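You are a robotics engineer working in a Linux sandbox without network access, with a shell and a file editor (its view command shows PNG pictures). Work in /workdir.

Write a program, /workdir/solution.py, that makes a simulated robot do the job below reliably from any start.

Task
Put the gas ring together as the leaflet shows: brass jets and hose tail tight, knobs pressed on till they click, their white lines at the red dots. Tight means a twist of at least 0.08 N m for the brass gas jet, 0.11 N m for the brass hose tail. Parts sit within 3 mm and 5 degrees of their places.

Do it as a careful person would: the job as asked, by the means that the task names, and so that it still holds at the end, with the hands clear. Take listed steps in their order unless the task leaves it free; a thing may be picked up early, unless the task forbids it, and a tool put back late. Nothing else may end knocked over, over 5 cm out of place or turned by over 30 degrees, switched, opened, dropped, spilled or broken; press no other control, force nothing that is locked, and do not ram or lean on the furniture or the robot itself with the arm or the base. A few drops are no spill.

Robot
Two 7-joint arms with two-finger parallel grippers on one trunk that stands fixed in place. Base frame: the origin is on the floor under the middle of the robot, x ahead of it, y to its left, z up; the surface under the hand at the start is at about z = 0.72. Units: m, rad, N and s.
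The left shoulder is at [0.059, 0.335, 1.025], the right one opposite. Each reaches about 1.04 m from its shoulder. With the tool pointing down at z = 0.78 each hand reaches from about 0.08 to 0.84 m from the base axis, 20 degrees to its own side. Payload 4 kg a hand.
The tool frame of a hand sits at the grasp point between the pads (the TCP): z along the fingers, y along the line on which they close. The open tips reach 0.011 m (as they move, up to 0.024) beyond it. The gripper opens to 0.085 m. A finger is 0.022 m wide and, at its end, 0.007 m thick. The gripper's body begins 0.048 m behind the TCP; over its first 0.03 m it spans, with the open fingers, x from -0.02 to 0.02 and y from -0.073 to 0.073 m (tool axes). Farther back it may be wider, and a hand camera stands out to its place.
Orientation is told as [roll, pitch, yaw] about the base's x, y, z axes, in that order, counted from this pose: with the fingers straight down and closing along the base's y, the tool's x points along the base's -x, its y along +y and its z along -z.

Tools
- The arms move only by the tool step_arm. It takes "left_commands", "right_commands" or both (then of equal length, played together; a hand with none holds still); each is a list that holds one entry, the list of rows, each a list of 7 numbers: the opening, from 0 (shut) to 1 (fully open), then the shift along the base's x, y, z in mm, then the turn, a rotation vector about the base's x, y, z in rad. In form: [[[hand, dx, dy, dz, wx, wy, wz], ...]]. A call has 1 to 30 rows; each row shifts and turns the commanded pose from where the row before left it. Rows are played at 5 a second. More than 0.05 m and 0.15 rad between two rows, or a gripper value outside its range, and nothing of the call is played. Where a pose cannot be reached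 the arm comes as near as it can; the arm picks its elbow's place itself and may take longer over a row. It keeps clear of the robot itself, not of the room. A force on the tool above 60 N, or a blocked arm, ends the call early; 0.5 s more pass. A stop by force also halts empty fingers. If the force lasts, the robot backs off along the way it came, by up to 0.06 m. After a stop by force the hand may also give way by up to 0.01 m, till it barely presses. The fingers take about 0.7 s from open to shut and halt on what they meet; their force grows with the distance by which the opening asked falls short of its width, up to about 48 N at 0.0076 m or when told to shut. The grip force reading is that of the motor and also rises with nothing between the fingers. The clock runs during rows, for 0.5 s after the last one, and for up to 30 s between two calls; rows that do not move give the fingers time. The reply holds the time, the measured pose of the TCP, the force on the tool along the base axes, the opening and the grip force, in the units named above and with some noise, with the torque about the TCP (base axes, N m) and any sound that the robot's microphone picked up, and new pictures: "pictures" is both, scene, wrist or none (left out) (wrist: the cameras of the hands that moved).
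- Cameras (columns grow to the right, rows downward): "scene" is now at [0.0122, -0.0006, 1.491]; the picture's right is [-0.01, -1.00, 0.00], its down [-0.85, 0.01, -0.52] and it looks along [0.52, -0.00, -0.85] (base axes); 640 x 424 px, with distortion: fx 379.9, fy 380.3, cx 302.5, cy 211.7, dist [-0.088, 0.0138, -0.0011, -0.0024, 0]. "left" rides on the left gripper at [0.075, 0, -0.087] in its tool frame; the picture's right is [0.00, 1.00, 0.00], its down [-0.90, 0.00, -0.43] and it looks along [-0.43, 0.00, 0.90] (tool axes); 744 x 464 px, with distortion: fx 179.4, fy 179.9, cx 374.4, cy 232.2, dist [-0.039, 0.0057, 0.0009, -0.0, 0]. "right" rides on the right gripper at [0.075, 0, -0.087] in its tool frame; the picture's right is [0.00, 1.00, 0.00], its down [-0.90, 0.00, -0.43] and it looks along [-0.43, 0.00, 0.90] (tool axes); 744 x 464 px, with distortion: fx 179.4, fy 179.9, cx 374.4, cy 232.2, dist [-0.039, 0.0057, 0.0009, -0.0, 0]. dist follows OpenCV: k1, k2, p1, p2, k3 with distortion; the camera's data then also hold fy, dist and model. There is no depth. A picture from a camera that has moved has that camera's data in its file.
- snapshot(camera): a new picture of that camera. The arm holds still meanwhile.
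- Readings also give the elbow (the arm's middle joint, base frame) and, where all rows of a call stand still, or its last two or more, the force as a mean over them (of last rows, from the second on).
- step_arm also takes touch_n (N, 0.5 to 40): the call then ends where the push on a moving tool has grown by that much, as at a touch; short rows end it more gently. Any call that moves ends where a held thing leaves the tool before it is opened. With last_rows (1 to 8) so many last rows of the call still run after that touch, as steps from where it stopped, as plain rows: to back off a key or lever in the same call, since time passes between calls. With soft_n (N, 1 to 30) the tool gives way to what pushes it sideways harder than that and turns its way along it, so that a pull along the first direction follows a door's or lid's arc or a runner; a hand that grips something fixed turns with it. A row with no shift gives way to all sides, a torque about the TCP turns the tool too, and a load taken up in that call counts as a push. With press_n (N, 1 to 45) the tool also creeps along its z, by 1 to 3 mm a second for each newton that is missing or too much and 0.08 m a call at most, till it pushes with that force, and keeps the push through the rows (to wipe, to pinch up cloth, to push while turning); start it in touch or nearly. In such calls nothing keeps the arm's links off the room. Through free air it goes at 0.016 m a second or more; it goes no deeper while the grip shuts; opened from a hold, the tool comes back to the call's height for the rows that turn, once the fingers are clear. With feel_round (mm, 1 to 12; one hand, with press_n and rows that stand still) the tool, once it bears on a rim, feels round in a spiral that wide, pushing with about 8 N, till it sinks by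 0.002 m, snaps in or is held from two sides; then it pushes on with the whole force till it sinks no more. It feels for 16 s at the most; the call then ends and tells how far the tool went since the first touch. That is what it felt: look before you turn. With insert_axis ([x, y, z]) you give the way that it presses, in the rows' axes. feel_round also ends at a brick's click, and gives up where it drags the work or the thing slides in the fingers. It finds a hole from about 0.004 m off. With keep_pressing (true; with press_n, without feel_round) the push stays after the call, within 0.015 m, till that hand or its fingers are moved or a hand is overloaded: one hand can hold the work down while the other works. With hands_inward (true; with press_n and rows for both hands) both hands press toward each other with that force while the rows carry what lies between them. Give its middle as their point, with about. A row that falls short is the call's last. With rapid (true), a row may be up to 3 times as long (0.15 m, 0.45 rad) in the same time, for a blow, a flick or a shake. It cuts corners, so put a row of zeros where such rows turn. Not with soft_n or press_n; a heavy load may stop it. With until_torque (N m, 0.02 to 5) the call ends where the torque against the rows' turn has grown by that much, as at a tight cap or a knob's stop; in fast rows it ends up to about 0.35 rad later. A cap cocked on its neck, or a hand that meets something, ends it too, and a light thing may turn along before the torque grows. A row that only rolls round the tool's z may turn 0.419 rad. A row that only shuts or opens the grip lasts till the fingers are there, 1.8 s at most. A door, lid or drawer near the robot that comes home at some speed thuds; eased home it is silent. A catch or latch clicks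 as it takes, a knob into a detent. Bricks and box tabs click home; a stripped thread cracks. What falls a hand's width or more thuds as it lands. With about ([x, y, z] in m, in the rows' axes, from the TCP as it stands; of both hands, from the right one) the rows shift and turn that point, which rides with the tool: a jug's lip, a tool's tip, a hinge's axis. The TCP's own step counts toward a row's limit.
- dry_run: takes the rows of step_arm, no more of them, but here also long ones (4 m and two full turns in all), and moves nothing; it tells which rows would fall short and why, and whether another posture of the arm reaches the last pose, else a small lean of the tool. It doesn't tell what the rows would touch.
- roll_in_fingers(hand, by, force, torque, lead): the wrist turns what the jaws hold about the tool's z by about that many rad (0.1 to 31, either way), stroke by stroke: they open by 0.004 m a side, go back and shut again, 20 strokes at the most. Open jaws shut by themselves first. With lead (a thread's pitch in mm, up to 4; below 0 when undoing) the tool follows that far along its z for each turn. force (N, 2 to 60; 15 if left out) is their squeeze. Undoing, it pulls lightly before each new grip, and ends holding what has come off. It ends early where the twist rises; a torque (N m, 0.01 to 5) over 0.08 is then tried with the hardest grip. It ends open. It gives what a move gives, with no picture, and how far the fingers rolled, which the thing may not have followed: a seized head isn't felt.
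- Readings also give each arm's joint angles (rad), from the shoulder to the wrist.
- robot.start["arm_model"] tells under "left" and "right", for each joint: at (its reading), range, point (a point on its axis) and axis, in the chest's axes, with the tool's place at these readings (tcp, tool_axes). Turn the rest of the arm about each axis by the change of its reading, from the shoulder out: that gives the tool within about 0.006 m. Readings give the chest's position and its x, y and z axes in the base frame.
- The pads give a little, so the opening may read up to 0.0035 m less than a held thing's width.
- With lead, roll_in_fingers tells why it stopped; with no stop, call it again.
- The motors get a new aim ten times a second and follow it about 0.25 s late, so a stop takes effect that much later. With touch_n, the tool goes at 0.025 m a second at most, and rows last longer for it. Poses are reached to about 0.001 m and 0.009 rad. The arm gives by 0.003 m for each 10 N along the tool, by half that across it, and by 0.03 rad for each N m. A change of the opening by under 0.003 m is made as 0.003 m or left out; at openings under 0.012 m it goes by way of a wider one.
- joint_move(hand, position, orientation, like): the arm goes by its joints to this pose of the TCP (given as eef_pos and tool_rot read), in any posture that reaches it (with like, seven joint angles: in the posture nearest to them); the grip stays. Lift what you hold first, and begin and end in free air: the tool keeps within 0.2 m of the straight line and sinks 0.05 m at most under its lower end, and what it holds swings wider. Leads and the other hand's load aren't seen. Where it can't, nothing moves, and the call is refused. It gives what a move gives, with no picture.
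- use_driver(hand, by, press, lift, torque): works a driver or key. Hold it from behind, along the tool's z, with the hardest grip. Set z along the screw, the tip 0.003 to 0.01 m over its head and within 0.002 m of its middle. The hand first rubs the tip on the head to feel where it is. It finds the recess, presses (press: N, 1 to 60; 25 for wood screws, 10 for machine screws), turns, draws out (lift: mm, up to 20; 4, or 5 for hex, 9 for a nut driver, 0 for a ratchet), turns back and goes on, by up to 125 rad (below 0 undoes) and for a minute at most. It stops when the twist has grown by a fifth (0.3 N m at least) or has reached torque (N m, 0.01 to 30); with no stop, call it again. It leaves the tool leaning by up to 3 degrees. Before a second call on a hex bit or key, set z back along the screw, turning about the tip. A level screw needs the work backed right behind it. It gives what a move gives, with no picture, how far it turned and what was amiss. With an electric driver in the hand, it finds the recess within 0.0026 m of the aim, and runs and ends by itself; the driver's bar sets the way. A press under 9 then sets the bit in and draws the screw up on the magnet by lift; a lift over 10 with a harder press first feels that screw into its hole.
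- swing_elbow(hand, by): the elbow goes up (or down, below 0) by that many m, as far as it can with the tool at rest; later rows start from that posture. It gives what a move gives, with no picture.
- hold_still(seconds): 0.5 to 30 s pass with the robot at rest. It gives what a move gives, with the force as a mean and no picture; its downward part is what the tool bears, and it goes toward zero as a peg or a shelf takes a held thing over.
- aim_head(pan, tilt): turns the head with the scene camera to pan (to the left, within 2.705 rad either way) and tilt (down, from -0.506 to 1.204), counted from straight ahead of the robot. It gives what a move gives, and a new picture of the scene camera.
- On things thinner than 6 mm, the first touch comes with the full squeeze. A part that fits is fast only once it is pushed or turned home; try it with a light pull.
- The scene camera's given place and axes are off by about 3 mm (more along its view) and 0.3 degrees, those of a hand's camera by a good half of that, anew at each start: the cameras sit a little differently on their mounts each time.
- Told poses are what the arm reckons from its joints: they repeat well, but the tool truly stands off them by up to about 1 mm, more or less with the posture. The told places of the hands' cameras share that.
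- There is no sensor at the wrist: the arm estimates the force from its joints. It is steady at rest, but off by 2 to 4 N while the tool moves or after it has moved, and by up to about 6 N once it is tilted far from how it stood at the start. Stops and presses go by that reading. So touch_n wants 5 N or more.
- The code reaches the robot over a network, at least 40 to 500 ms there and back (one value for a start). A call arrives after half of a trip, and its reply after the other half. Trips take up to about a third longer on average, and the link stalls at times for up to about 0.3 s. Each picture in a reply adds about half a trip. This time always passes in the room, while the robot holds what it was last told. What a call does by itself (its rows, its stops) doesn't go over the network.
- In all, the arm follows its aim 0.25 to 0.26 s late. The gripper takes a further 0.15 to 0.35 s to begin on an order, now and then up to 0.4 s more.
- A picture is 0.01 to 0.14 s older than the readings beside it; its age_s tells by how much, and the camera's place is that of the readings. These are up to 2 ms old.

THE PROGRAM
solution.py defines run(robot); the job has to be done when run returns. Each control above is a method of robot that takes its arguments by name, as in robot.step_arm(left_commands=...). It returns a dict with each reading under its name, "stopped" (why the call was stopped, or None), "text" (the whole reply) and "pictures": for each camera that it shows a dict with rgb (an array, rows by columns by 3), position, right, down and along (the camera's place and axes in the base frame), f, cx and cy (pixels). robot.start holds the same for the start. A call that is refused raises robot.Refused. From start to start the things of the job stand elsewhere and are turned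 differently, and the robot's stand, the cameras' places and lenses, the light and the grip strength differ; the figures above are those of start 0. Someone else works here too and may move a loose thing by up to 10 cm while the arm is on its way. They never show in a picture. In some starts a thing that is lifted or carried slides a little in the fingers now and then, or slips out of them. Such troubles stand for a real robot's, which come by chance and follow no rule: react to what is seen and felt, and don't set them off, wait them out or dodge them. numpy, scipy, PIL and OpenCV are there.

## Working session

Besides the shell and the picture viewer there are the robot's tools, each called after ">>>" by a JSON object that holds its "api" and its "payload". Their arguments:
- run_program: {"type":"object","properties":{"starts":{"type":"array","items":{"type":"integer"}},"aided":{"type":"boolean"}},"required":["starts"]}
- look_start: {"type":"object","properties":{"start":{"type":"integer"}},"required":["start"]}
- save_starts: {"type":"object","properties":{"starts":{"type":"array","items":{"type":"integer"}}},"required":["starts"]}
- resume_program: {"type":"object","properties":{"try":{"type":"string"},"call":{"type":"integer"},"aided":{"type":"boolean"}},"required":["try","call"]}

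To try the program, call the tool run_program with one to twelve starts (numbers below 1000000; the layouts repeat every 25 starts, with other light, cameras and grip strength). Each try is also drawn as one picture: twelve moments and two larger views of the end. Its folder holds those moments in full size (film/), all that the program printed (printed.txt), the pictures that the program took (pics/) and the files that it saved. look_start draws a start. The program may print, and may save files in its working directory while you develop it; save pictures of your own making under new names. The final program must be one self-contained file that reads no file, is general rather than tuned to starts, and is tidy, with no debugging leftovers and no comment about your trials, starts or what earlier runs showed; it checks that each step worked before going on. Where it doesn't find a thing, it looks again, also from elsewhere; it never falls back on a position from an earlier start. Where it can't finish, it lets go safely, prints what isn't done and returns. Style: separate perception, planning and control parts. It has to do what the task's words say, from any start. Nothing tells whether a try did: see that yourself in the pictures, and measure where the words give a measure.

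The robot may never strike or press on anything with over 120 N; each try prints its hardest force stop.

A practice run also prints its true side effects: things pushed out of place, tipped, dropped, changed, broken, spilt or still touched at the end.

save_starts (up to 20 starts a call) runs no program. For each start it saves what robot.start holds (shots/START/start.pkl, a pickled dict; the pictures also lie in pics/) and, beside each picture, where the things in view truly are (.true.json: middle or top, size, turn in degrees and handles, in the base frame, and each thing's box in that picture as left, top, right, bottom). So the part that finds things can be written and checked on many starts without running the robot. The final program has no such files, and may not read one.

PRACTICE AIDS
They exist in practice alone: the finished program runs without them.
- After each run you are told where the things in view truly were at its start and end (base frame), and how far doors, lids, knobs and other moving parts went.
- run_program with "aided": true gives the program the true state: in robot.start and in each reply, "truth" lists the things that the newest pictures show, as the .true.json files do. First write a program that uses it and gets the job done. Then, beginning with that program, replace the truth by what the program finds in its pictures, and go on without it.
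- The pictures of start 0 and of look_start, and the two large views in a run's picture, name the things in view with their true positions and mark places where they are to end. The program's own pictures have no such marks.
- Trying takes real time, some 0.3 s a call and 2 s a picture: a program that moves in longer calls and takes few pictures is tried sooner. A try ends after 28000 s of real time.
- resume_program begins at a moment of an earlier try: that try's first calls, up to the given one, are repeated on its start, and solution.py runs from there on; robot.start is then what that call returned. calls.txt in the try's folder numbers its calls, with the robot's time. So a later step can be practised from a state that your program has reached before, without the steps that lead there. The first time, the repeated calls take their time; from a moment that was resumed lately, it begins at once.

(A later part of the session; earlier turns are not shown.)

```bash
cd /workdir && cat dev/src/e_job.py
```

```text
# ======================================================================================
# Job
# ======================================================================================

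MAX_STEPS = 20
MAX_FASTENING_TRIES = 3
TWIST_MARGIN = 0.08
# Where a point is to lie in the tool's frame for each kind of view.
WIDE_VIEW = np.array([0.03, 0, 0.14])
SEARCH_VIEW = np.array([0.06, 0, 0.13])
CALIBRATION_VIEW = np.array([0.03, 0, 0.075])
PLUMB_VIEW = np.array([0.075, 0, 0.06])
CLOSE_PAIRS = np.array([[(0.045, -0.07, 0.05), (0.045, 0.07, 0.05)], [(0.1, 0, 0.05), (0, 0, 0.06)]])
SWEEP_YAWS = np.radians([25, 160, 95])


class Unfinished(Exception):
    """The job can't go on."""


class Job:
    def __init__(self, robot):
        self.arms = {side: Arm(robot, side) for side in SIDES}
        left, right = self.arms.values()
        left.partner, right.partner = right, left
        self.working = set(SIDES)
        self.bench = None

    # ------------------------------------------------------------ sharing the bench between the arms

    def terrain(self):
        """The bench's height map; till the parts are found, a level that nothing rises above."""
        return self.bench.terrain() if self.bench and self.bench.parts else Terrain(ROUGH_TABLE_Z + 0.08)

    def park(self, side):
        self.arms[side].park(self.terrain())
        self.working.discard(side)

    def use(self, side):
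        """The arm of that side, with the other one out of its way."""
        for other in self.working - {side}:
            self.park(other)
        self.working.add(side)
        return self.arms[side]

    def postures(self):
        return {side: arm.posture() for side, arm in self.arms.items()}

    def side_for(self, point):
        """The arm that is at work if it has the point in easy reach, else the nearer one."""
        return min(SIDES, key=lambda side: np.linalg.norm(self.arms[side].chain.shoulder - point) - 0.1 * (side in self.working))

    def clear_hands(self):
        """Frees the hands that are at work and takes them away from the bench."""
        for side in list(self.working):
            with contextlib.suppress(Hindered):
                self.arms[side].get_free()
                self.park(side)

    # ------------------------------------------------------------ looking for the stove

    def look_from(self, arm, poses, opening):
        views, terrain = [], self.terrain()
        for pose in poses:
            if route(arm.posture(MOVING_RESERVE), pose, terrain):
                views.append(arm.travel(pose, terrain, opening, look=True))
        return views

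    def look_at(self, point, offsets, side=None):
        arm, terrain = self.use(side or self.side_for(point)), self.terrain()
        screen = self.bench.ground() if self.bench else terrain
        poses = viewpoints(arm.posture(), point, offsets, terrain, screen)
        if not poses:
            arm.park(terrain)
            poses = viewpoints(arm.posture(), point, offsets, terrain, screen)
        return self.look_from(arm, poses, None)

    def locate_stove(self, views, z):
        """The stove's rough pose, from these views or else from over the bench; or None."""
        stove = find_stove(views, z)
        for x, y in itertools.product((0.6, 0.5, 0.7), (0.08, -0.08, 0.22, -0.22)):
            stove = stove or find_stove(self.look_at(np.array([x, y, z]), [WIDE_VIEW], "left" if y > 0 else "right"), z)
        return stove

    def calibrate_arm(self, side):
        """Views the red dots from all round. Returns those views and the stove's pose as this arm sees it."""
        arm, sign = self.use(side), SIDES[side]
        tour = np.radians([(20, 28, 50), (20, 0, 0), (110, 0, 0), (200, 0, 0), (280, 0, 0), (190, 22, -20)])
        for _ in range(3):
            stove = self.bench.stove
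            poses = [viewpoint(arm.chain, stove.world(RED_DOTS.mean(0)), CALIBRATION_VIEW, sign * yaw, self.terrain(), lean, sign * aside)
                     for yaw, lean, aside in tour]
            views = self.look_from(arm, poses, FULL_OPENING)
            result = calibrate(views, stove)
            if result:
                arm.mount, stove = result
                return views, stove
            self.bench.stove = self.locate_stove(views[-1:], stove.p[2]) or stove
        raise Unfinished("the stove's red dots can't be made out")

    def inspect_stove(self, rough):
        """The stove's pose from a view over each dot, on the side away from its knob; or None."""
        side = self.side_for(rough.world(RED_DOTS.mean(0)))
        points = rough.world(RED_DOTS + 0.02 * Y)
        return measure_stove([view for point in points for view in self.look_at(point, [PLUMB_VIEW], side)], rough)

    def check_stove(self):
        """Measures the stove, which stands loose, and follows it if it has been shifted."""
        known = self.bench.stove
        stove = self.inspect_stove(known)
        if not stove:
            rough = self.locate_stove(self.look_at(known.world(RED_DOTS[0]), [WIDE_VIEW]), known.p[2])
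            stove = rough and self.inspect_stove(rough)
        if stove and np.abs(stove.world(RED_DOTS) - known.world(RED_DOTS)).max() > MM:
            self.bench.move_stove(stove)

    # ------------------------------------------------------------ looking for the parts

    def sweep(self, yaw):
        """Wide views over the whole bench, each half by its own arm."""
        views = []
        for side, sign in SIDES.items():
            arm, poses = self.use(side), []
            for row, (x, lean) in enumerate(((0.165, 25), (0.035, 10), (-0.125, 0))):
                for y in (0.07, 0.23, 0.39)[::-1 if row % 2 else 1]:
                    point = self.bench.board.p + (x, sign * y, 0)
                    poses.append(viewpoint(arm.chain, point, WIDE_VIEW, sign * yaw, self.terrain(), np.radians(lean)))
            views += self.look_from(arm, poses, 0)
        return views

    def survey(self):
        """Calibrates both cameras, then finds the stove, the board, the leaflet and the parts."""
        left, right = self.arms.values()
        stove = self.locate_stove([left.view(), right.view()], ROUGH_TABLE_Z + BOARD_HEIGHT + STOVE_HEIGHT)
        if not stove:
            raise Unfinished("the stove isn't in sight")
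        bench = self.bench = Bench(stove)
        for side, arm in self.arms.items():
            arm.wall_y, arm.parking = bench.wall_y, parking_pose(side, bench.board.p[1])
        self.park("left")
        stove = self.calibrate_arm("right")[1]
        views, bench.stove = self.calibrate_arm("left")
        bench.board = bench.stove @ upright(BOARD_AT)
        if np.linalg.norm(stove.p - bench.stove.p) < 0.004:
            right.bias = stove.p - bench.stove.p
            right.read(right.reply)
        views += self.sweep(SWEEP_YAWS[0])
        bench.board = find_board(views, bench)
        bench.leaflet = find_leaflet(views, bench)
        self.take_stock(views)

    def take_stock(self, views):
        """Finds the parts, from other sides too if some are missing. A doubtful one counts only after a close look."""
        bench, shapes = self.bench, [seat.shape for seat in SEATS]
        for yaw in [None, *SWEEP_YAWS[1:]]:
            views = views if yaw is None else views[-18:] + self.sweep(yaw)
            bench.loose = []
            bench.loose = find_parts(shapes, views, bench, search_grids(bench, bench.board.p, 1), 8)
            bench.loose = [body for body in bench.loose if body.score > GOOD_SCORE or self.inspect(body)]
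            if len(bench.loose) == len(shapes):
                break

    def inspect(self, body, seat=None):
        """Measures a body from close views, and sees whether the stove has stayed. Tells whether the body is there.

        One that is thought to be in its seat is taken to be there unless another pose fits clearly better."""
        bench, shape, views, seated = self.bench, body.shape, [], bool(seat) and self.sits_on(body, seat)
        for pair in CLOSE_PAIRS:
            views += self.look_at(body.middle, pair)
            if not dots_in_place(views[-2:], bench.stove, bench.terrain()):
                self.check_stove()
            terrain = bench.terrain(without=body)
            seen = measure(shape, body.pose, views, terrain, seated)
            if seen.score < GOOD_SCORE or not seated and seen.pose.tilt > 0.01:
                other = recognise(shape, body.pose.world(shape.bulk), views + body.views, terrain)
                other = measure(shape, other.pose, views, terrain)
                seen = other if other.score > seen.score + SEATED_BONUS * seated else seen
            if seen.score > GOOD_SCORE and seen.pose.tilt < 0.01:
                break
        body.pose, body.score, body.views = seen.pose if seen.score > POOR_SCORE else body.pose, seen.score, views
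        return seen.score > (POOR_SCORE if seated else FAIR_SCORE)

    def likeliest(self, seat, views, centre, reach):
        """Takes a close look at what may be a seat's part in some views, till it is sure. Returns the best match."""
        bench, shape = self.bench, seat.shape
        guesses = find_parts([shape] * 3, views, bench, search_grids(bench, centre, reach), 5)
        guesses.append(measure(shape, seat.pose(bench.stove, seat.proud), views, bench.terrain(), seated=True))
        for guess in sorted(guesses, key=lambda body: -body.score):
            bench.loose.append(guess)
            try:
                if guess.score > FAINT_SCORE and self.inspect(guess, seat) and guess.score > GOOD_SCORE:
                    return guess
            finally:
                bench.loose.remove(guess)
        return max(guesses, key=lambda body: body.score)

    def search(self, seat, lost):
        """Looks for a seat's part: round about where it was lost, and then all over the bench."""
        bench, best = self.bench, Body(seat.shape, seat.pose(self.bench.stove), 0.0)
        bench.loose = [body for body in bench.loose if body is not lost]
        if lost:
            headroom = max(2 * seat.shape.size - 0.05, 0)
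            centre = np.array([np.clip(lost.middle[0], 0.52, 0.8), lost.middle[1], bench.board.p[2] + headroom])
            views = [view for x, y in ((-1, -1), (-1, 1), (1, 1), (1, -1))
                     for view in self.look_at(centre + (0.06 * x, 0.07 * y, 0), [SEARCH_VIEW], self.side_for(centre))]
            best = self.likeliest(seat, views, lost.middle, 0.13 + seat.shape.size)
        for yaw, enough in zip(SWEEP_YAWS, (GOOD_SCORE, FAIR_SCORE, FAIR_SCORE)):
            if best.score < enough:
                best = max(best, self.likeliest(seat, self.sweep(yaw), bench.board.p, 1), key=lambda body: body.score)
        if best.score < POOR_SCORE:
            raise Unfinished(f"the {seat.name} can't be found")
        bench.loose.append(best)
        return best

    def part_for(self, seat):
        """Of the loose parts of the seat's kind, the one at the seat, else the one farthest to the seat's side."""
        place = seat.pose(self.bench.stove).p
        return max((body for body in self.bench.loose if body.shape is seat.shape), default=None,
                   key=lambda body: (np.linalg.norm(body.pose.p - place) < 0.03, body.pose.p[1] * np.sign(seat.at[1])))

    def sits_on(self, body, seat):
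        """Whether a part is in its seat, or on its thread over it."""
        miss = seat.pose(self.bench.stove).inverse() @ body.pose
        spin = wrap(miss.yaw, body.shape.repeat) if body.shape.repeat else 0
        distance = np.linalg.norm(miss.p - Z * np.clip(miss.p[2], 0, seat.proud))
        return distance < 2.5 * MM and miss.tilt < np.radians(10 if seat.twist else 4) and abs(spin) < np.radians(3)

    # ------------------------------------------------------------ handling

    def carry(self, body, seat, moves, aside):
        """Makes a part's next move toward its seat, and notes it with the earlier moves unless the part slips.
        If the part won't go there it is put back, and the stove is checked."""
        move = plan_move(body, seat.pose(self.bench.stove, seat.proud), self.postures(), self.bench, moves, aside)
        if not move:
            raise Hindered("no arm can take it as it lies")
        moves.append(move)
        arm, grips, terrain = self.use(move.side), move.grips, self.bench.terrain(without=body)
        view = arm.travel(backed_off(move.pick), self.terrain(), grips.opening, look=True)
        seen = confirm(body, view, terrain)
        if not seen:
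            raise Hindered("it isn't where it was")
        body.pose, body.views = seen.pose, []
        arm.take(body, move.hold, grips)
        delivered = arm.deliver(move.goal, terrain, move.to_seat)
        set_down = delivered or arm.deliver(seen.pose, terrain)
        body.pose = move.goal if delivered and move.to_seat else arm.tool @ arm.load.pose
        if not arm.holds():
            moves.pop()
            raise Slipped("it slips from the fingers")
        if not set_down:
            raise Hindered("it is caught")
        arm.let_go(grips.release)
        if not delivered:
            self.check_stove()

    def tighten(self, body, seat):
        pose, terrain = seat.pose(self.bench.stove), self.bench.terrain(without=body)
        stroke = plan_stroke(body.shape, pose, self.postures(), terrain)
        if not stroke:
            raise Hindered(f"no arm can turn the {seat.name}")
        arm, grips = self.use(stroke.side), stroke.grips
        arm.travel(backed_off(stroke.start), self.terrain(), grips.opening)
        tight = arm.screw(stroke, pose.p, seat.proud, seat.twist + TWIST_MARGIN)
        arm.let_go(grips.release)
        return tight

    def press_home(self, body, seat):
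        top = body.pose.world(Z * body.shape.height)
        arm = self.use(self.side_for(top))
        tool = plan_press(top, arm.posture(), self.terrain())
        if not tool:
            raise Hindered(f"the arm can't get over the {seat.name}")
        arm.travel(backed_off(tool, 0.03), self.terrain(), 0)
        clicked = arm.press(tool)
        arm.let_go(0)
        return clicked

    def recheck(self):
        """Sees that the parts that lie exposed on the burners still sit in their seats, and seats them again if not."""
        for seat in self.bench.exposed:
            self.bench.fitted.remove(seat)
            self.bench.loose.append(Body(seat.shape, seat.pose(self.bench.stove)))
            self.fit_part(seat)

    def place(self, seat):
        """Brings a part to its seat, by way of other places if need be, and looks at it after each move.

        A part that has fallen into its seat is taken up and set down properly. After a fall or a failed seating
        the part is first taken off the burners, and what it may have knocked out of place there is put right."""
        body, moves, trouble = self.part_for(seat), [], "it doesn't stay in its place"
        measured = body and body.pose.tilt < 0.01 and not self.sits_on(body, seat)
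        lost, fallen, mishap = not body, False, False
        for _ in range(MAX_STEPS):
            try:
                if lost or not (measured or self.inspect(body, seat)):
                    body = self.search(seat, body)
                if self.sits_on(body, seat) and not fallen:
                    return body
                if mishap and not self.bench.lies_on_exposed(body):
                    self.recheck()
                    mishap = False
                self.carry(body, seat, moves, aside=mishap)
                lost, fallen, mishap = False, False, mishap or moves[-1].to_seat
            except Hindered as hindrance:
                slipped = isinstance(hindrance, Slipped)
                trouble, lost, fallen, mishap = hindrance, True, fallen or slipped, mishap or slipped
                self.clear_hands()
            measured = False
        raise Unfinished(f"the {seat.name} can't be placed: {trouble}")

    def fit_part(self, seat):
        """Places a part and, if it is of that kind, screws or presses it home."""
        fasten = self.tighten if seat.twist else self.press_home if seat.clicks else None
        for _ in range(MAX_FASTENING_TRIES):
            body, fast = self.place(seat), not fasten
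            if fasten:
                try:
                    fast = fasten(body, seat)
                    self.check_stove()
                except Hindered:
                    self.clear_hands()
            if fast:
                self.bench.loose.remove(body)
                self.bench.fitted.append(seat)
                return
        raise Unfinished(f"the {seat.name} can't be fastened")

    def work(self):
        self.survey()
        for seat in SEATS:
            self.fit_part(seat)

    def undone(self):
        return [seat.name for seat in SEATS if not self.bench or seat not in self.bench.fitted]


def run(robot):
    job = Job(robot)
    try:
        job.work()
        print("The gas ring is put together.")
    except (Unfinished, Hindered) as reason:
        print(f"Stopped, because {reason}. Not fitted:", ", ".join(job.undone()))
    finally:
        job.clear_hands()
```

```bash
cd /workdir && cat dev/src/d_control.py
```

```text
# ======================================================================================
# Control
# ======================================================================================

FULL_OPENING = 0.085
MAX_ROWS = 30
PLANNING_RESERVE, MOVING_RESERVE = 0.2, 0.06
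LOWEST_LANDING = 8 * MM
# A part that bears no higher than this over its seat has entered it: for a shallow seat, and for a deep one.
ENTERED = (2 * MM, 5.5 * MM)
THREAD_PITCH = 1 * MM
SPARE_TURNS = 1.5
PROBING_STEPS, PROBING_STEP = 6, np.radians(5.5)
PRESSING_FORCES = (25, 35, 45)


class Hindered(Exception):
    """A move didn't go as planned."""


class Slipped(Hindered):
    """The part has left the fingers."""


class Arm:
    """One arm. Every move starts from the tool's measured pose, so errors don't add up."""

    def __init__(self, robot, side):
        self.robot, self.side, start = robot, side, robot.start
        self.chain = Chain(start["arm_model"][side], Pose(np.array(start["chest position"]), np.array(start["chest axes"]).T))
        self.mount, self.bias = np.zeros(6), np.zeros(3)
        self.partner, self.parking, self.wall_y = None, parking_pose(side, 0), np.inf
        self.load, self.grips, self.sounds = None, None, ""
        self.read(start)
        self.asked = self.opening

    def read(self, reply):
        self.reply = reply
        place, angles, self.joints, self.force, self.torque, self.opening, self.squeeze = (
            np.array(reply[f"{self.side}_{name}"]) for name in
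            ("eef_pos", "tool_rot", "joint angles", "contact_force", "torque", "opening", "finger_force"))
        self.tool = Pose(place - self.bias, Rotation.from_euler("xyz", angles).as_matrix() @ TOOL_DOWN)
        self.sounds += str(reply.get("heard") or "")

    def call(self, control, **arguments):
        try:
            reply = control(**arguments)
        except self.robot.Refused as refusal:
            raise Hindered(f"the robot refused a move ({refusal})") from refusal
        self.read(reply)
        self.partner.read(reply)

    def posture(self, reserve=PLANNING_RESERVE):
        return Posture(self.chain, self.joints, self.tool, self.wall_y, self.partner.parking.p, reserve)

    def view(self):
        return View(self.reply["pictures"][self.side], self.tool, float(self.opening), self.mount)

    # ------------------------------------------------------------ moving

    def play(self, poses, still=0, look=False, **options):
        """Plays a row for each pose, then some still ones. Returns why it was stopped, or None."""
        hand = float(np.clip(self.asked / FULL_OPENING, 0, 1))
        poses = poses and between(self.tool, poses[0]) + poses[1:]
        rows = [[hand, *((b.p - a.p) / MM).tolist(), *turn_of(b.R @ a.R.T).tolist()]
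                for a, b in zip([self.tool] + poses, poses)] + [[hand] + [0.0] * 6] * still
        for first in range(0, len(rows), MAX_ROWS):
            if look and first + MAX_ROWS >= len(rows):
                options["pictures"] = "wrist"
            self.call(self.robot.step_arm, **{f"{self.side}_commands": [rows[first:first + MAX_ROWS]]}, **options)
            if self.reply["stopped"]:
                break
        return self.reply["stopped"]

    def move(self, poses, look=False):
        """Plays rows through free air."""
        stopped = self.play(poses, still=2 * look, look=look)
        if stopped or np.linalg.norm(self.tool.p - poses[-1].p) > 0.015:
            raise Hindered(stopped or "the arm fell short")

    def travel(self, goal, terrain, opening=None, look=False):
        """Goes to a pose over everything that stands on the bench; returns the view from there if asked."""
        way = route(self.posture(MOVING_RESERVE), goal, terrain, self.load)
        if not way:
            self.park(terrain)
            way = route(self.posture(MOVING_RESERVE), goal, terrain, self.load)
        if not way:
            raise Hindered("the arm has no way there")
        self.asked = self.asked if opening is None else opening
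        self.move(way[0], look)
        return self.view() if look else None

    def park(self, terrain):
        """Goes to the parking pose. The last of it is by the joints, which sets the elbow up and unwinds the wrist."""
        way = route(self.posture(MOVING_RESERVE), self.parking, terrain, self.load)
        if way:
            self.move(way[0])
        else:
            self.play([self.tool.shifted(Z * (self.parking.p[2] - self.tool.p[2]))])
        if not way or np.abs(self.joints - PARKING_JOINTS).max() > 0.6:
            angles = Rotation.from_matrix(self.parking.R @ TOOL_DOWN).as_euler("xyz")
            self.call(self.robot.joint_move, hand=self.side, position=self.parking.p.tolist(),
                      orientation=angles.tolist(), like=PARKING_JOINTS.tolist())

    def feel_toward(self, goal, step, force):
        """Goes straight toward a pose till it touches something. Returns how much of the way is left."""
        for _ in range(3):
            before = self.force
            stopped = self.play(between(self.tool, goal, step), touch_n=force)
            if not stopped or np.linalg.norm(self.force - before) > 0.6 * force or self.load and not self.holds():
                break
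        return np.linalg.norm(goal.p - self.tool.p)

    def reach(self, tool):
        """Slides the open fingers in along their length; the short second leg takes out the first one's error."""
        if self.feel_toward(backed_off(tool, 0.01), 0.01, 9) > 0.004 or self.feel_toward(tool, 0.004, 8) > 0.002:
            raise Hindered("the fingers met something on their way in")

    # ------------------------------------------------------------ gripping

    def grip(self, opening):
        self.asked = opening
        self.play([], still=1)

    def clamp(self, grips):
        """Shuts the fingers on a part with one of these grips. Tells whether they hold it."""
        self.grips = grips
        self.grip(0)
        return self.holds()

    def holds(self):
        return self.squeeze > 12 and -self.grips.give < self.opening - self.grips.width < 0.004

    def take(self, body, hold, grips):
        """Grips a body with the tool at `hold` in the body's frame."""
        tool = body.pose @ hold
        self.reach(tool)
        if not self.clamp(grips):
            raise Hindered("the fingers didn't close on the part")
        miss = tool.inverse() @ self.tool
        along_pads = Pose(miss.p * (1, 0, 1), turn(turn_of(miss.R) * Y))
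        self.load = Body(body.shape, (hold @ along_pads).inverse())
        self.sounds = self.partner.sounds = ""

    def draw_out(self, terrain):
        """Lifts the load gently out of whatever it stands in, so that it can't drag that along."""
        depth = -terrain.gap((self.tool @ self.load.pose).world(self.load.shape.sparse), 0.003)
        if depth > 2 * MM and self.feel_toward(self.tool.shifted(Z * (depth + 0.006)), 0.004, 10) > 0.004:
            raise Hindered("the part is caught")

    def deliver(self, goal, terrain, into_seat=False):
        """Carries the load to a goal and lowers it till it bears. Tells whether it may be let go there.

        A part that lands on its seat's rim is felt round till it sinks in."""
        shape, tool = self.load.shape, goal @ self.load.pose.inverse()
        first_contact = max(-terrain.gap(goal.world(shape.sparse), 0.003), 0)
        lowest, highest = (1.5 * MM - LOWEST_LANDING, np.clip(0.7 * first_contact, *ENTERED)) if into_seat else (-0.02, 0.02)
        steps = (lambda: self.draw_out(terrain),
                 lambda: self.travel(held_above(goal, self.load, terrain), terrain),
                 lambda: self.feel_toward(tool.shifted(Z * (first_contact + 0.004)), 0.01, 8),
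                 lambda: self.feel_toward(tool.shifted(-Z * LOWEST_LANDING), 0.002, 5))
        try:
            for step in steps:
                if not self.holds():
                    return False
                step()
            if self.holds() and into_seat and self.tool.p[2] - tool.p[2] > highest:
                highest = max(highest, self.tool.p[2] - tool.p[2] - 2 * MM)
                self.play([], still=2, press_n=8, feel_round=3, insert_axis=[0, 0, -1])
        except Hindered:
            return False
        return self.holds() and lowest < self.tool.p[2] - tool.p[2] < highest

    def let_go(self, opening):
        self.grip(opening)
        self.load = None
        self.play(between(self.tool, backed_off(self.tool)))

    def get_free(self):
        """After a hindrance: sets down what is held just where it is, and draws back."""
        if self.load and self.holds():
            self.feel_toward(self.tool.shifted(-Z * 0.15), 0.005, 6)
        self.let_go(self.opening + 0.008 if self.squeeze > 12 else self.asked)

    # ------------------------------------------------------------ fastening

    def twist_round(self, centre):
        return (self.torque + np.cross(self.tool.p - centre, self.force))[2]

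    def resistance(self, centre, opening):
        """Turns what is gripped in short steps, then opens. Returns the twist that it withstood.

        The twist comes and goes as the pads slip over the part's facets, and the reading drifts as the
        arm moves; so the higher readings are compared with the one after the fingers have opened."""
        turning = []
        for _ in range(PROBING_STEPS):
            self.play(arc(self.tool, centre, -PROBING_STEP))
            turning.append(self.twist_round(centre))
        self.grip(opening)
        return np.mean(sorted(turning)[PROBING_STEPS // 2:]) - self.twist_round(centre)

    def screw(self, stroke, centre, depth, twist):
        """Screws a part down by a depth, and on till it withstands a twist. Tells whether it did."""
        opening, per_turn = stroke.grips.release, 2 * np.pi / stroke.angle
        free_strokes = round(per_turn * depth / THREAD_PITCH)
        self.reach(stroke.start)
        for count in range(free_strokes + int(per_turn * SPARE_TURNS)):
            probing = count >= free_strokes
            if not self.clamp(stroke.grips):
                break
            self.play(arc(self.tool, centre, probing * PROBING_STEPS * PROBING_STEP - stroke.angle, sink=0.002))
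            if not probing:
                self.grip(opening)
            elif self.resistance(centre, opening) > twist:
                return True
            self.move(arc(stroke.start.turned(-Z * stroke.angle, centre), centre, stroke.angle))
        return False

    def heard_click(self):
        return "snap" in self.sounds or "click" in self.sounds

    def press(self, top):
        """Pushes down on a part's top with the shut fingertips, harder and harder. Tells whether it clicked."""
        self.feel_toward(top.shifted(Z * 0.004), 0.01, 9)
        self.feel_toward(top.shifted(-Z * 0.004), 0.002, 5)
        for force in PRESSING_FORCES:
            self.play([], still=8, press_n=force)
            if self.heard_click():
                return True
        self.play([self.tool.shifted(-Z * 0.004)], still=4)
        return self.heard_click()
```

```bash
cd /workdir && cat dev/src/c_planning.py
```

```text
# ======================================================================================
# Planning
# ======================================================================================

ROW_SHIFT, ROW_TURN = 0.04, 0.14
BACK_OFF = 0.06
TRAVEL_GAP = 0.02
SHORT_DROP = 0.0045
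MAX_TOOL_TILT = np.radians(63)
MAX_SEATING_LEAN = np.radians(39)
SPIN_STEP = np.radians(15)
PARKING_JOINTS = np.array([0, 0.16, 0, 1.9, 0, 1.07, 1.45])
# The round parts by which a shape can be held, the widest first: a diameter and two heights, in mm.
GRIP_BANDS = {JET: [(19, 0, 13.5)], TAIL: [(22, 0, 12.5)], KNOB: [(33, 0, 16)], THROAT: [(45.6, 30, 33), (33, 2, 26)],
              LARGE_CROWN: [(60, 0, 12)], SMALL_CROWN: [(47, 0, 12)], LARGE_CAP: [(58, 6, 12.5)], SMALL_CAP: [(45, 6, 12.5)]}
# The tilt in degrees at which a part lies when it is knocked over, and one from which it falls upright.
OVERTURNED = {JET: (90, 20), TAIL: (106, 18), KNOB: (92, 25), THROAT: (80, 16), LARGE_CROWN: (180, 70),
              SMALL_CROWN: (180, 67), LARGE_CAP: (180, 75), SMALL_CAP: (180, 75)}


# ---------------------------------------------------------------- the arms

class Chain:
    """The joints and links of one arm."""

    def __init__(self, model, chest):
        self.rest, self.range = np.array(model["at"]), np.array(model["range"])
        self.points, self.axes = chest.world(np.array(model["point"])), np.array(model["axis"]) @ chest.R.T
        self.tool = chest @ Pose(np.array(model["tcp"]), np.array(model["tool_axes"]).T)
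        self.shoulder = self.points[1]
        self.upper, self.fore, self.hand = np.linalg.norm(np.diff([*self.points[1::2], self.tool.p], axis=0), axis=1)

    def forward(self, joints):
        """A point and the axis of each joint, and the tool's pose."""
        frame, points, axes = upright(np.zeros(3)), [], []
        for point, axis, angle in zip(self.points, self.axes, joints - self.rest):
            points.append(frame.world(point))
            axes.append(frame.R @ axis)
            R = turn(axis * angle)
            frame = frame @ Pose(point - R @ point, R)
        return np.array(points), np.array(axes), frame @ self.tool

    def span(self, p, R):
        """How far the wrist is from the shoulder with the tool at these poses."""
        return np.linalg.norm(p - self.hand * R[..., 2] - self.shoulder, axis=-1)

    def strain(self, p, R):
        """A cost for holding the tool at each of these poses, elbow up; infinite where the arm can't."""
        z, span = R[..., 2], self.span(p, R)
        way = unit(p - self.hand * z - self.shoulder)
        slope = np.arccos(np.clip((self.fore ** 2 + span ** 2 - self.upper ** 2) / (2 * self.fore * span), -1, 1))
        forearm = np.cos(slope)[..., None] * way - np.sin(slope)[..., None] * unit(Z - way * way[..., 2:])
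        hinge = unit(np.cross(z, forearm))
        bend, roll, tilt = np.arccos(np.clip([(forearm * z).sum(-1), (hinge * R[..., 1]).sum(-1), -z[..., 2]], -1, 1))
        across = -p[..., 1] * np.sign(self.shoulder[1])
        excess = [(span - 0.675) / 0.035, (0.42 - span) / 0.08, (0.65 - bend) / 0.25, (roll - 2.4) / 0.4, tilt / 0.6,
                  (across - 0.08) / 0.12]
        able = (span > 0.32) & (span < 0.715) & (bend > 0.3) & (bend < 1.95) & (tilt < MAX_TOOL_TILT)
        return np.where(able, (np.clip(excess, 0, None) ** 2).sum(0) + 0.03 * roll ** 2, np.inf)


def parking_pose(side, bench_y):
    """Where a hand waits while the other one works."""
    sign = SIDES[side]
    return Pose(np.array([0.4, sign * 0.34 + bench_y / 2, 0.98]), turn(Z * sign * np.radians(100)) @ TOOL_DOWN)


@dataclass(eq=False)
class Posture:
    """An arm as it stands, or as it would stand after some rows. It keeps `reserve` rad from its limits."""
    chain: Chain
    joints: np.ndarray
    tool: Pose
    wall_y: float
    other_hand: np.ndarray
    reserve: float

    def room(self, points, tool):
        """How much room is to spare toward the wall, the robot's trunk and the waiting hand."""
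        forearm_and_hand = np.array([(points[3] + points[5]) / 2, points[5], tool.p])
        return np.array([self.wall_y - 0.075 - points[3:, 1].max(), points[4:, 0].min() - 0.16,
                         np.linalg.norm((forearm_and_hand - self.other_hand)[:, :2], axis=1).min() - 0.2])

    def after(self, rows):
        """Follows the rows with the least joint motion, as the arm does; None where it can't."""
        joints, (low, high) = self.joints, self.chain.range.T + [[self.reserve], [-self.reserve]]
        low[3] += 0.13
        low, high = np.minimum(low, joints - 0.02), np.maximum(high, joints + 0.02)
        least_bend = min(0.1 + self.reserve, 0.9 * abs(joints[5]))
        least_room = np.minimum(0.1 * self.reserve, self.room(*self.chain.forward(joints)[::2]) - 0.003)
        for pose in rows + rows[-1:]:
            points, axes, tool = self.chain.forward(joints)
            jacobian = np.vstack([np.cross(axes, tool.p - points).T, axes.T])
            miss = np.concatenate([pose.p - tool.p, turn_of(pose.R @ tool.R.T)])
            step = jacobian.T @ np.linalg.solve(jacobian @ jacobian.T + 1e-7 * np.eye(6), miss)
            joints = joints + step
            within_range = (joints > low).all() and (joints < high).all()
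            regular = np.abs(step).max() < 0.8 - self.reserve and abs(joints[5]) > least_bend
            if not (within_range and regular and (self.room(points, tool) > least_room).all()):
                return None
        return replace(self, joints=joints, tool=rows[-1])


# ---------------------------------------------------------------- routes

def between(start, end, step=ROW_SHIFT, long_way=False):
    """Rows from one pose to another: the tool's z swings the shortest way while the tool rolls round it."""
    lean = swing(start.z, end.z)
    roll = Pose(start.p, (turn(lean) @ start.R).T @ end.R).yaw
    roll -= long_way * np.copysign(2 * np.pi, roll)
    count = int(max(np.linalg.norm(end.p - start.p) / step, np.hypot(np.linalg.norm(lean), roll) / ROW_TURN)) + 1
    return [Pose(start.p + share * (end.p - start.p), turn(lean * share) @ start.R @ turn(Z * roll * share))
            for share in np.arange(1, count + 1) / count]


def backed_off(tool, by=BACK_OFF):
    return tool.shifted(-by * tool.z)


def moving_points(load=None):
    """Points of the hand, open or shut, and of a body that it holds (posed in the tool's frame)."""
    points = [hand_points(0)[0][::3], hand_points(85)[0][::3], hand_points(85)[1]]
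    return np.concatenate(points + ([load.pose.world(load.shape.sparse)] if load else []))


def lifted_clear(tool, points, terrain):
    return tool.shifted(Z * max(TRAVEL_GAP - terrain.gap(tool.world(points), TRAVEL_GAP), 0))


def route(posture, goal, terrain, load=None):
    """Rows to a goal that pass just high enough over everything, and the posture there; or None."""
    points, start = moving_points(load), posture.tool
    for long_way in (False, True):
        way = [start] + between(start, goal, long_way=long_way)
        height = max(pose.p[2] + TRAVEL_GAP - terrain.gap(pose.world(points), TRAVEL_GAP) for pose in way)
        way = [pose.shifted(Z * max(height - pose.p[2], 0)) for pose in way]
        rise = between(start, way[0]) if height > start.p[2] else []
        sink = between(way[-1], goal) if height > goal.p[2] else []
        rows = rise + way[1:] + sink
        end = posture.after(rows)
        if end:
            return rows, end
    return None


def reach_in(posture, tool, terrain):
    """The posture after a route to behind a tool pose and the way in along the fingers; or None."""
    way = route(posture, backed_off(tool), terrain)
    return way and way[1].after(between(backed_off(tool), tool))


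def viewpoint(chain, point, offset, yaw, terrain, lean=0.0, aside=0.0):
    """The tool pose that has a point at an offset in its frame, leaning outward as far as reach needs."""
    outward = turn(Z * aside) @ unit((point - chain.shoulder) * (1, 1, 0))
    for angle in np.arange(lean, np.radians(50), np.radians(3)):
        R = turn(np.cross(outward, Z) * angle) @ turn(Z * yaw) @ TOOL_DOWN
        pose = lifted_clear(Pose(point - R @ offset, R), moving_points(), terrain)
        if chain.span(pose.p, pose.R) < 0.7:
            break
    return pose


def viewpoints(posture, point, offsets, terrain, screen):
    """Poses for looking at a point from several offsets: past the screen, with the hand turned as little as may be."""
    present = Pose(posture.tool.p, posture.tool.R @ TOOL_DOWN).yaw
    choices = [[viewpoint(posture.chain, point, offset, present + change, terrain) for offset in offsets]
               for change in sorted(np.radians(np.arange(-150, 181, 30)), key=abs)]
    for poses in sorted(choices, key=lambda poses: -sum(screen.shows(point, pose.world(CAMERA_AT)) for pose in poses)):
        poses.sort(key=lambda pose: np.linalg.norm(pose.p - posture.tool.p))
        way = (None, posture)
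        for pose in poses:
            way = way and route(way[1], pose, terrain)
        if way:
            return poses
    return []


# ---------------------------------------------------------------- grips

def pinch(tips, R, width):
    """The tool's pose with the middle of its fingertips at a point."""
    return Pose(tips - tip_reach(width) * R[:, 2], R)


def grips_across(shape, width, low, high):
    """Grips across a round part, leaning about the closing line: (tool, lean, cost). Those beside a wider part
    keep clear of it, and cost more."""
    wider = shape.cloud[np.abs(shape.cloud[:, 1]) > width / 2 + MM]
    line = np.linspace(low, high, 25)[:, None] * Z
    leans = {sign * lean for lean in (0, 10, 19, 28, 38, 45, 53, 61, 76, 90, 106, 122, 135, 150, 165) for sign in (1, -1)}
    for lean, depth, aside in itertools.product(np.radians(sorted(leans | {180})), (0, 1.5, 3, 4.5, 6.5, 9),
                                                (-6, -3, 0, 3, 6)):
        R = turn(Y * lean) @ TOOL_DOWN
        tool = pinch(line.mean(0) + R @ (aside, 0, depth) * MM, R, width)
        x, _, z = tool.local(line).T
        covered = ((np.abs(x) < 0.0095) & (z < tip_reach(width) - MM)).mean() * (high - low)
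        short = 1 - min(covered / min(high - low, 0.009), 1)
        x, _, z = tool.local(wider).T
        if short < 0.6 and not ((np.abs(x) < 0.013) & (z < tip_reach(width) + 2 * MM)).any():
            shallow = (0.25 + 3 * np.sin(lean) ** 6) * np.exp(-depth / 3)
            yield tool, abs(lean), 3 * short + 0.03 * abs(aside) + shallow + 6 * (len(wider) > 0)


def grips_on_wall():
    """The drip ring is too wide for the hand: it is taken by its sloping wall."""
    for roll in (np.pi / 2, -np.pi / 2):
        yield pinch(np.array([44.3, 0, 10]) * MM, turn(Y * np.radians(38)) @ turn(Z * roll) @ TOOL_DOWN, 0.006), 0, 0


def leaning_tools():
    """The tool's axes closing along y, either way round, at a number of leans: (axes, lean)."""
    for lean, roll in itertools.product(np.radians([0, 10, -10, 19, -19, 28, -28, 38, -38]), (0, np.pi)):
        yield turn(Y * lean) @ turn(Z * roll) @ TOOL_DOWN, abs(lean)


def grips_on_arm():
    """The pan support is taken by one of its arms."""
    for R, lean in leaning_tools():
        yield pinch(np.array([50, 0, 61]) * MM + 0.011 * R[:, 2], R, 0.006), lean, 0


def grips_round(frame, width):
    """Grips round whatever lies at a frame's origin, closing along its y."""
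    for (R, lean), depth, aside in itertools.product(leaning_tools(), (1.5, 4, 7), (-8, -4, 0, 4, 8)):
        yield frame @ pinch(R @ (aside, 0, depth) * MM, R, width), lean, 0.15 * abs(aside) + 2 * np.exp(-depth / 3)


class Grips:
    """The ways to hold a shape at one width: kinds of grip, each at a number of spins round the shape's axis.

    The fingers come in `spare[0]` wider than that and leave `spare[1]` wider; they may brush what lies `brush`
    above them, and may find the part `give` narrower."""

    def __init__(self, shape, kinds, width, spare=(0.013, 0.009), spins=round(2 * np.pi / SPIN_STEP), brush=0.0, give=0.004):
        self.shape, self.width, self.brush, self.give = shape, width, brush, give
        self.opening, self.release = np.add(width, spare)
        self.spins = np.linspace(0, 2 * np.pi, spins, endpoint=False)
        tools, leans, costs = zip(*kinds)
        self.leans, self.own_costs = np.array(leans), np.array(costs)[:, None]
        spun = np.array([turn(Z * spin) for spin in self.spins])
        self.p = np.array([spun @ tool.p for tool in tools])
        self.R = np.array([spun @ tool.R for tool in tools])

    def tool(self, kind, spin):
        """The tool's pose in the shape's frame."""
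        return Pose(self.p[kind, spin], self.R[kind, spin])

    def costs(self, pose, chain, terrain, kinds, opening, room=1.0):
        """What each grip of these kinds costs at this pose; infinite without reach or without that share of
        the usual room round the hand."""
        p, R = pose.world(self.p), pose.R @ self.R
        cost = np.where(kinds[:, None], chain.strain(p, R), np.inf)
        shut, (spread, hand) = hand_points(round(self.width / MM))[0], hand_points(round(opening / MM))
        for points, margin, least, plenty in ((shut[shut[:, 2] > shut[:, 2].max() - 0.007], 0, 0.0007, 0.003),
                                              (hand, 0.006, 0.003, 0.012), (spread, 0.003, 0.0007, 0.002)):
            k = np.isfinite(cost)
            gap = terrain.gap(p[k][:, None] + points @ R[k].transpose(0, 2, 1), margin * room)
            cost[k] += np.where(gap + self.brush > least * room, np.clip((plenty - gap) / plenty, 0, 2) ** 2 * 1.5, np.inf)
        return cost


@functools.cache
def grips_of(shape):
    if shape is DISH:
        return [Grips(shape, grips_on_wall(), 0.006, (0.0085, 0.0065), brush=0.005)]
    if shape is SUPPORT:
        return [Grips(shape, grips_on_arm(), 0.006, (0.016, 0.01), spins=4)]
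    return [Grips(shape, grips_across(shape, *band), band[0]) for band in np.array(GRIP_BANDS[shape]) * MM]


def rough_grips(body):
    """Grips round the whole of a small part, from all sides, for when it lies too close to something for its proper
    ones. The part may turn as the fingers shut."""
    shape, found = body.shape, []
    for yaw in np.arange(0, np.pi - 0.01, SPIN_STEP) if shape in GRIP_BANDS else []:
        frame = body.pose.inverse() @ upright(body.pose.world(shape.bulk), yaw)
        across = frame.local(shape.sparse)[:, 1]
        frame, width = frame @ upright(Y * (across.min() + across.max()) / 2), np.ptp(across)
        found.append(Grips(shape, grips_round(frame, width), width, (0.01, 0.008), spins=1, give=width - 0.005))
    return found


def cheapest(costs):
    """The indices of the finite costs, lowest first."""
    finite = np.flatnonzero(np.isfinite(costs))
    return zip(*np.unravel_index(finite[np.argsort(costs.flat[finite])], costs.shape))


# ---------------------------------------------------------------- moving parts

@dataclass(eq=False)
class Move:
    """An arm takes a part with the tool at `pick`, which is `hold` in the part's frame, and sets it down at `goal`."""
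    side: str
    grips: Grips
    hold: Pose
    goal: Pose
    to_seat: bool
    pick: Pose


def free_spots(shape, bench, terrain):
    """Level places with room round them, on the stove's top or on the board; the handiest first."""
    corner = BOARD.boxes[0, 1]
    spots = level_grid(bench.board.p - corner, bench.board.p + corner, 0, 0.01).reshape(-1, 3)
    level = spots[:, 2] = terrain.height(spots)
    ring = headings(12) * (shape.size + 0.006)
    usable = np.minimum(np.abs(level - bench.board.p[2]), np.abs(level - bench.stove.p[2])) < MM
    usable &= (terrain.height(spots[:, None] + ring).min(1) > level - MM)
    usable &= terrain.height(spots, shape.size + 0.006) < level + MM
    crowding = sum(terrain.height(spots, shape.size + room) - level for room in (0.02, 0.04))
    cost = np.where(usable, 2 * crowding + np.linalg.norm(spots - bench.stove.world(-0.07 * X), axis=1), np.inf)
    chosen = []
    for k in cheapest(cost):
        if len(chosen) < 5 and all(np.linalg.norm(spots[k] - spot) > 0.06 for spot in chosen):
            chosen.append(spots[k])
    return chosen


def held_above(goal, load, terrain):
    """The tool's pose with its load straight over a goal and clear of everything."""
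    return lifted_clear(goal @ load.pose.inverse(), moving_points(load), terrain)


def can_carry(posture, load, goal, terrain):
    """Whether the arm, just having gripped, can take its load to the goal and draw back."""
    lifted = lifted_clear(posture.tool, moving_points(load), terrain)
    above, tool = held_above(goal, load, terrain), goal @ load.pose.inverse()
    posture = posture.after(between(posture.tool, lifted))
    way = posture and route(posture, above, terrain, load)
    return bool(way and way[1].after(between(above, tool) + between(tool, backed_off(tool))))


def pick_costs(grips, pose, postures, terrain, room, shunned):
    """For each arm, what it costs to take a part with each grip; more for grips like the shunned ones."""
    p, R = pose.world(grips.p), pose.R @ grips.R
    likeness = sum((np.linalg.norm(p - tool.p, axis=-1) < 0.03) * (R[..., 1] @ tool.R[:, 1]) ** 8 * (R[..., 2] @ tool.z) ** 8
                   for tool in shunned)
    return np.array([grips.costs(pose, posture.chain, terrain, np.ones(len(p), bool), grips.opening, room)
                     for posture in postures.values()]) + grips.own_costs + 4 * likeness


class Pickup:
    """The ways in which the arms can take a part as it lies, and where they can bring it with each."""

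    def __init__(self, choice, pose, postures, terrain, room=1.0, shunned=()):
        self.pose, self.postures, self.terrain, self.reached = pose, postures, terrain, {}
        self.picks = {grips: pick_costs(grips, pose, postures, terrain, room, shunned) for grips in choice}

    def first_move(self, goals, seat):
        """The cheapest move to the first of the goals for which one grip suits both ends; or None."""
        least = {grips: costs.min() for grips, costs in self.picks.items() if np.isfinite(costs).any()}
        usable = sorted(least, key=least.get)
        moves = (self.move_to(goal, grips, goal is seat) for goal in (goals if usable else []) for grips in usable)
        return next(filter(None, moves), None)

    def move_to(self, goal, grips, to_seat):
        sides, picks, tried = list(self.postures), self.picks[grips], set()
        kinds = grips.leans < (MAX_SEATING_LEAN if to_seat else np.inf)
        places = [grips.costs(goal, posture.chain, self.terrain, kinds & np.isfinite(pick).any(1), grips.release)
                  for posture, pick in zip(self.postures.values(), picks)]
        costs = picks[..., None] + np.array(places)[:, :, None]
        if to_seat and grips.shape is KNOB:
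            costs[..., ~np.eye(len(grips.spins), dtype=bool)] = np.inf
        for arm, kind, spin, end_spin in cheapest(costs):
            hold = grips.tool(kind, spin)
            key = (arm, hold.R.round(2).tobytes())
            if key not in self.reached:
                self.reached[key] = reach_in(self.postures[sides[arm]], self.pose @ hold, self.terrain)
            if self.reached[key] and (key, end_spin) not in tried and len(tried) < 30:
                tried.add((key, end_spin))
                end = goal @ upright(np.zeros(3), grips.spins[end_spin] - grips.spins[spin])
                if can_carry(self.reached[key], Body(grips.shape, hold.inverse()), end, self.terrain):
                    return Move(sides[arm], grips, hold, end, to_seat, self.pose @ hold)
        return None


def plan_move(body, seat, postures, bench, earlier, aside):
    """The next move of a part, or None: to its seat if one grip suits both ends; else to a free spot, upright
    or so that it rights itself; else lying to a free spot, if possible turned so that it can be stood up from there.

    A free spot comes first for a part that is to be set aside, or that is crooked and has once failed to go into
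    its seat. Grips like those of earlier moves are shunned. Where the hand finds no room, it makes do with less,
    or takes the part roughly to a free spot."""
    shape, terrain, shunned = body.shape, bench.terrain(without=body), [move.pick for move in earlier]
    spots = free_spots(shape, bench, terrain)
    if body.pose.tilt < 0.3:
        spots = [spot for spot in spots if np.linalg.norm(spot - body.pose.p) > 0.03]

    def tilted(tilt, ways):
        turns = [turn(np.cross(Z, way) * np.radians(tilt)) for way in ways]
        return [terrain.rest(shape, Pose(spot - R @ shape.middle, R)) for spot in spots for R in turns]

    standing, lying, nearer = [upright(spot + Z * drop) for drop in (0, SHORT_DROP) for spot in spots], [], []
    if shape in OVERTURNED:
        lying_tilt, righting_tilt = OVERTURNED[shape]
        lying = tilted(lying_tilt, [heading(way) for way in np.radians([180, 140, 220, 100, 260])])
        nearer = tilted(lying_tilt, COMPASS[[0, 1, -1]]) + (tilted(180, [X]) if body.pose.tilt > 2.5 else [])
        standing += tilted(righting_tilt, COMPASS) if body.pose.tilt > 1 else []
    straighten = body.pose.tilt > 0.01 and any(move.to_seat for move in earlier)
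    goals = standing + [seat] if aside or straighten else [seat] + standing

    @functools.cache
    def can_stand_up(pose):
        return Pickup(grips_of(shape), pose, postures, terrain).first_move(goals, seat)

    def properly(room):
        pickup = Pickup(grips_of(shape), body.pose, postures, terrain, room, shunned)
        return pickup.first_move(itertools.chain(goals, filter(can_stand_up, lying), nearer), seat)

    def roughly(room):
        pickup = Pickup(rough_grips(body), body.pose, postures, terrain, room, shunned)
        return pickup.first_move([terrain.rest(shape, body.pose.shifted(spot - body.middle)) for spot in spots], seat)

    return properly(1.0) or properly(0.5) or roughly(0.5) or properly(0.0) or roughly(0.0)


# ---------------------------------------------------------------- screwing and pressing

@dataclass(eq=False)
class Stroke:
    """An arm holds a threaded part with the tool at `start` and turns it clockwise by `angle`."""
    side: str
    grips: Grips
    start: Pose
    angle: float


def arc(start, centre, angle, sink=0.0):
    """Rows that turn the tool round the vertical through a centre while it sinks."""
    count = int(abs(angle) / ROW_TURN) + 1
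    return [start.turned(Z * angle * share, centre).shifted(-Z * sink * share) for share in np.arange(1, count + 1) / count]


def plan_stroke(shape, seat, postures, terrain):
    """The longest easy stroke round a seat. Far out the tool leans, and sweeps a cone; or None."""
    grips, sides, lengths = grips_of(shape)[0], list(postures), (3, 4, 6, 8, 10, 12)
    costs = np.array([grips.own_costs + grips.costs(seat, postures[side].chain, terrain, grips.leans < MAX_SEATING_LEAN,
                                                    grips.opening) for side in sides])
    costs = np.array([np.max([np.roll(costs, k, 2) for k in range(length + 1)], 0) + 8 / length for length in lengths])
    for length, arm, kind, spin in itertools.islice(cheapest(costs), 200):
        start, angle = seat @ grips.tool(kind, spin), lengths[length] * SPIN_STEP
        posture = reach_in(postures[sides[arm]], start, terrain)
        if posture and posture.after(arc(start, seat.p, -angle)):
            return Stroke(sides[arm], grips, start, angle)
    return None


def plan_press(point, posture, terrain):
    """The tool's pose with its shut fingertips straight down on a point; or None."""
    tools = [pinch(point, turn(Z * yaw) @ TOOL_DOWN, 0) for yaw in np.arange(0, 2 * np.pi, SPIN_STEP)]
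    costs = np.array([posture.chain.strain(tool.p, tool.R) + 0.3 * np.linalg.norm(turn_of(tool.R @ posture.tool.R.T))
                      for tool in tools])
    return next((tools[k] for k, in cheapest(costs) if reach_in(posture, tools[k], terrain)), None)
```

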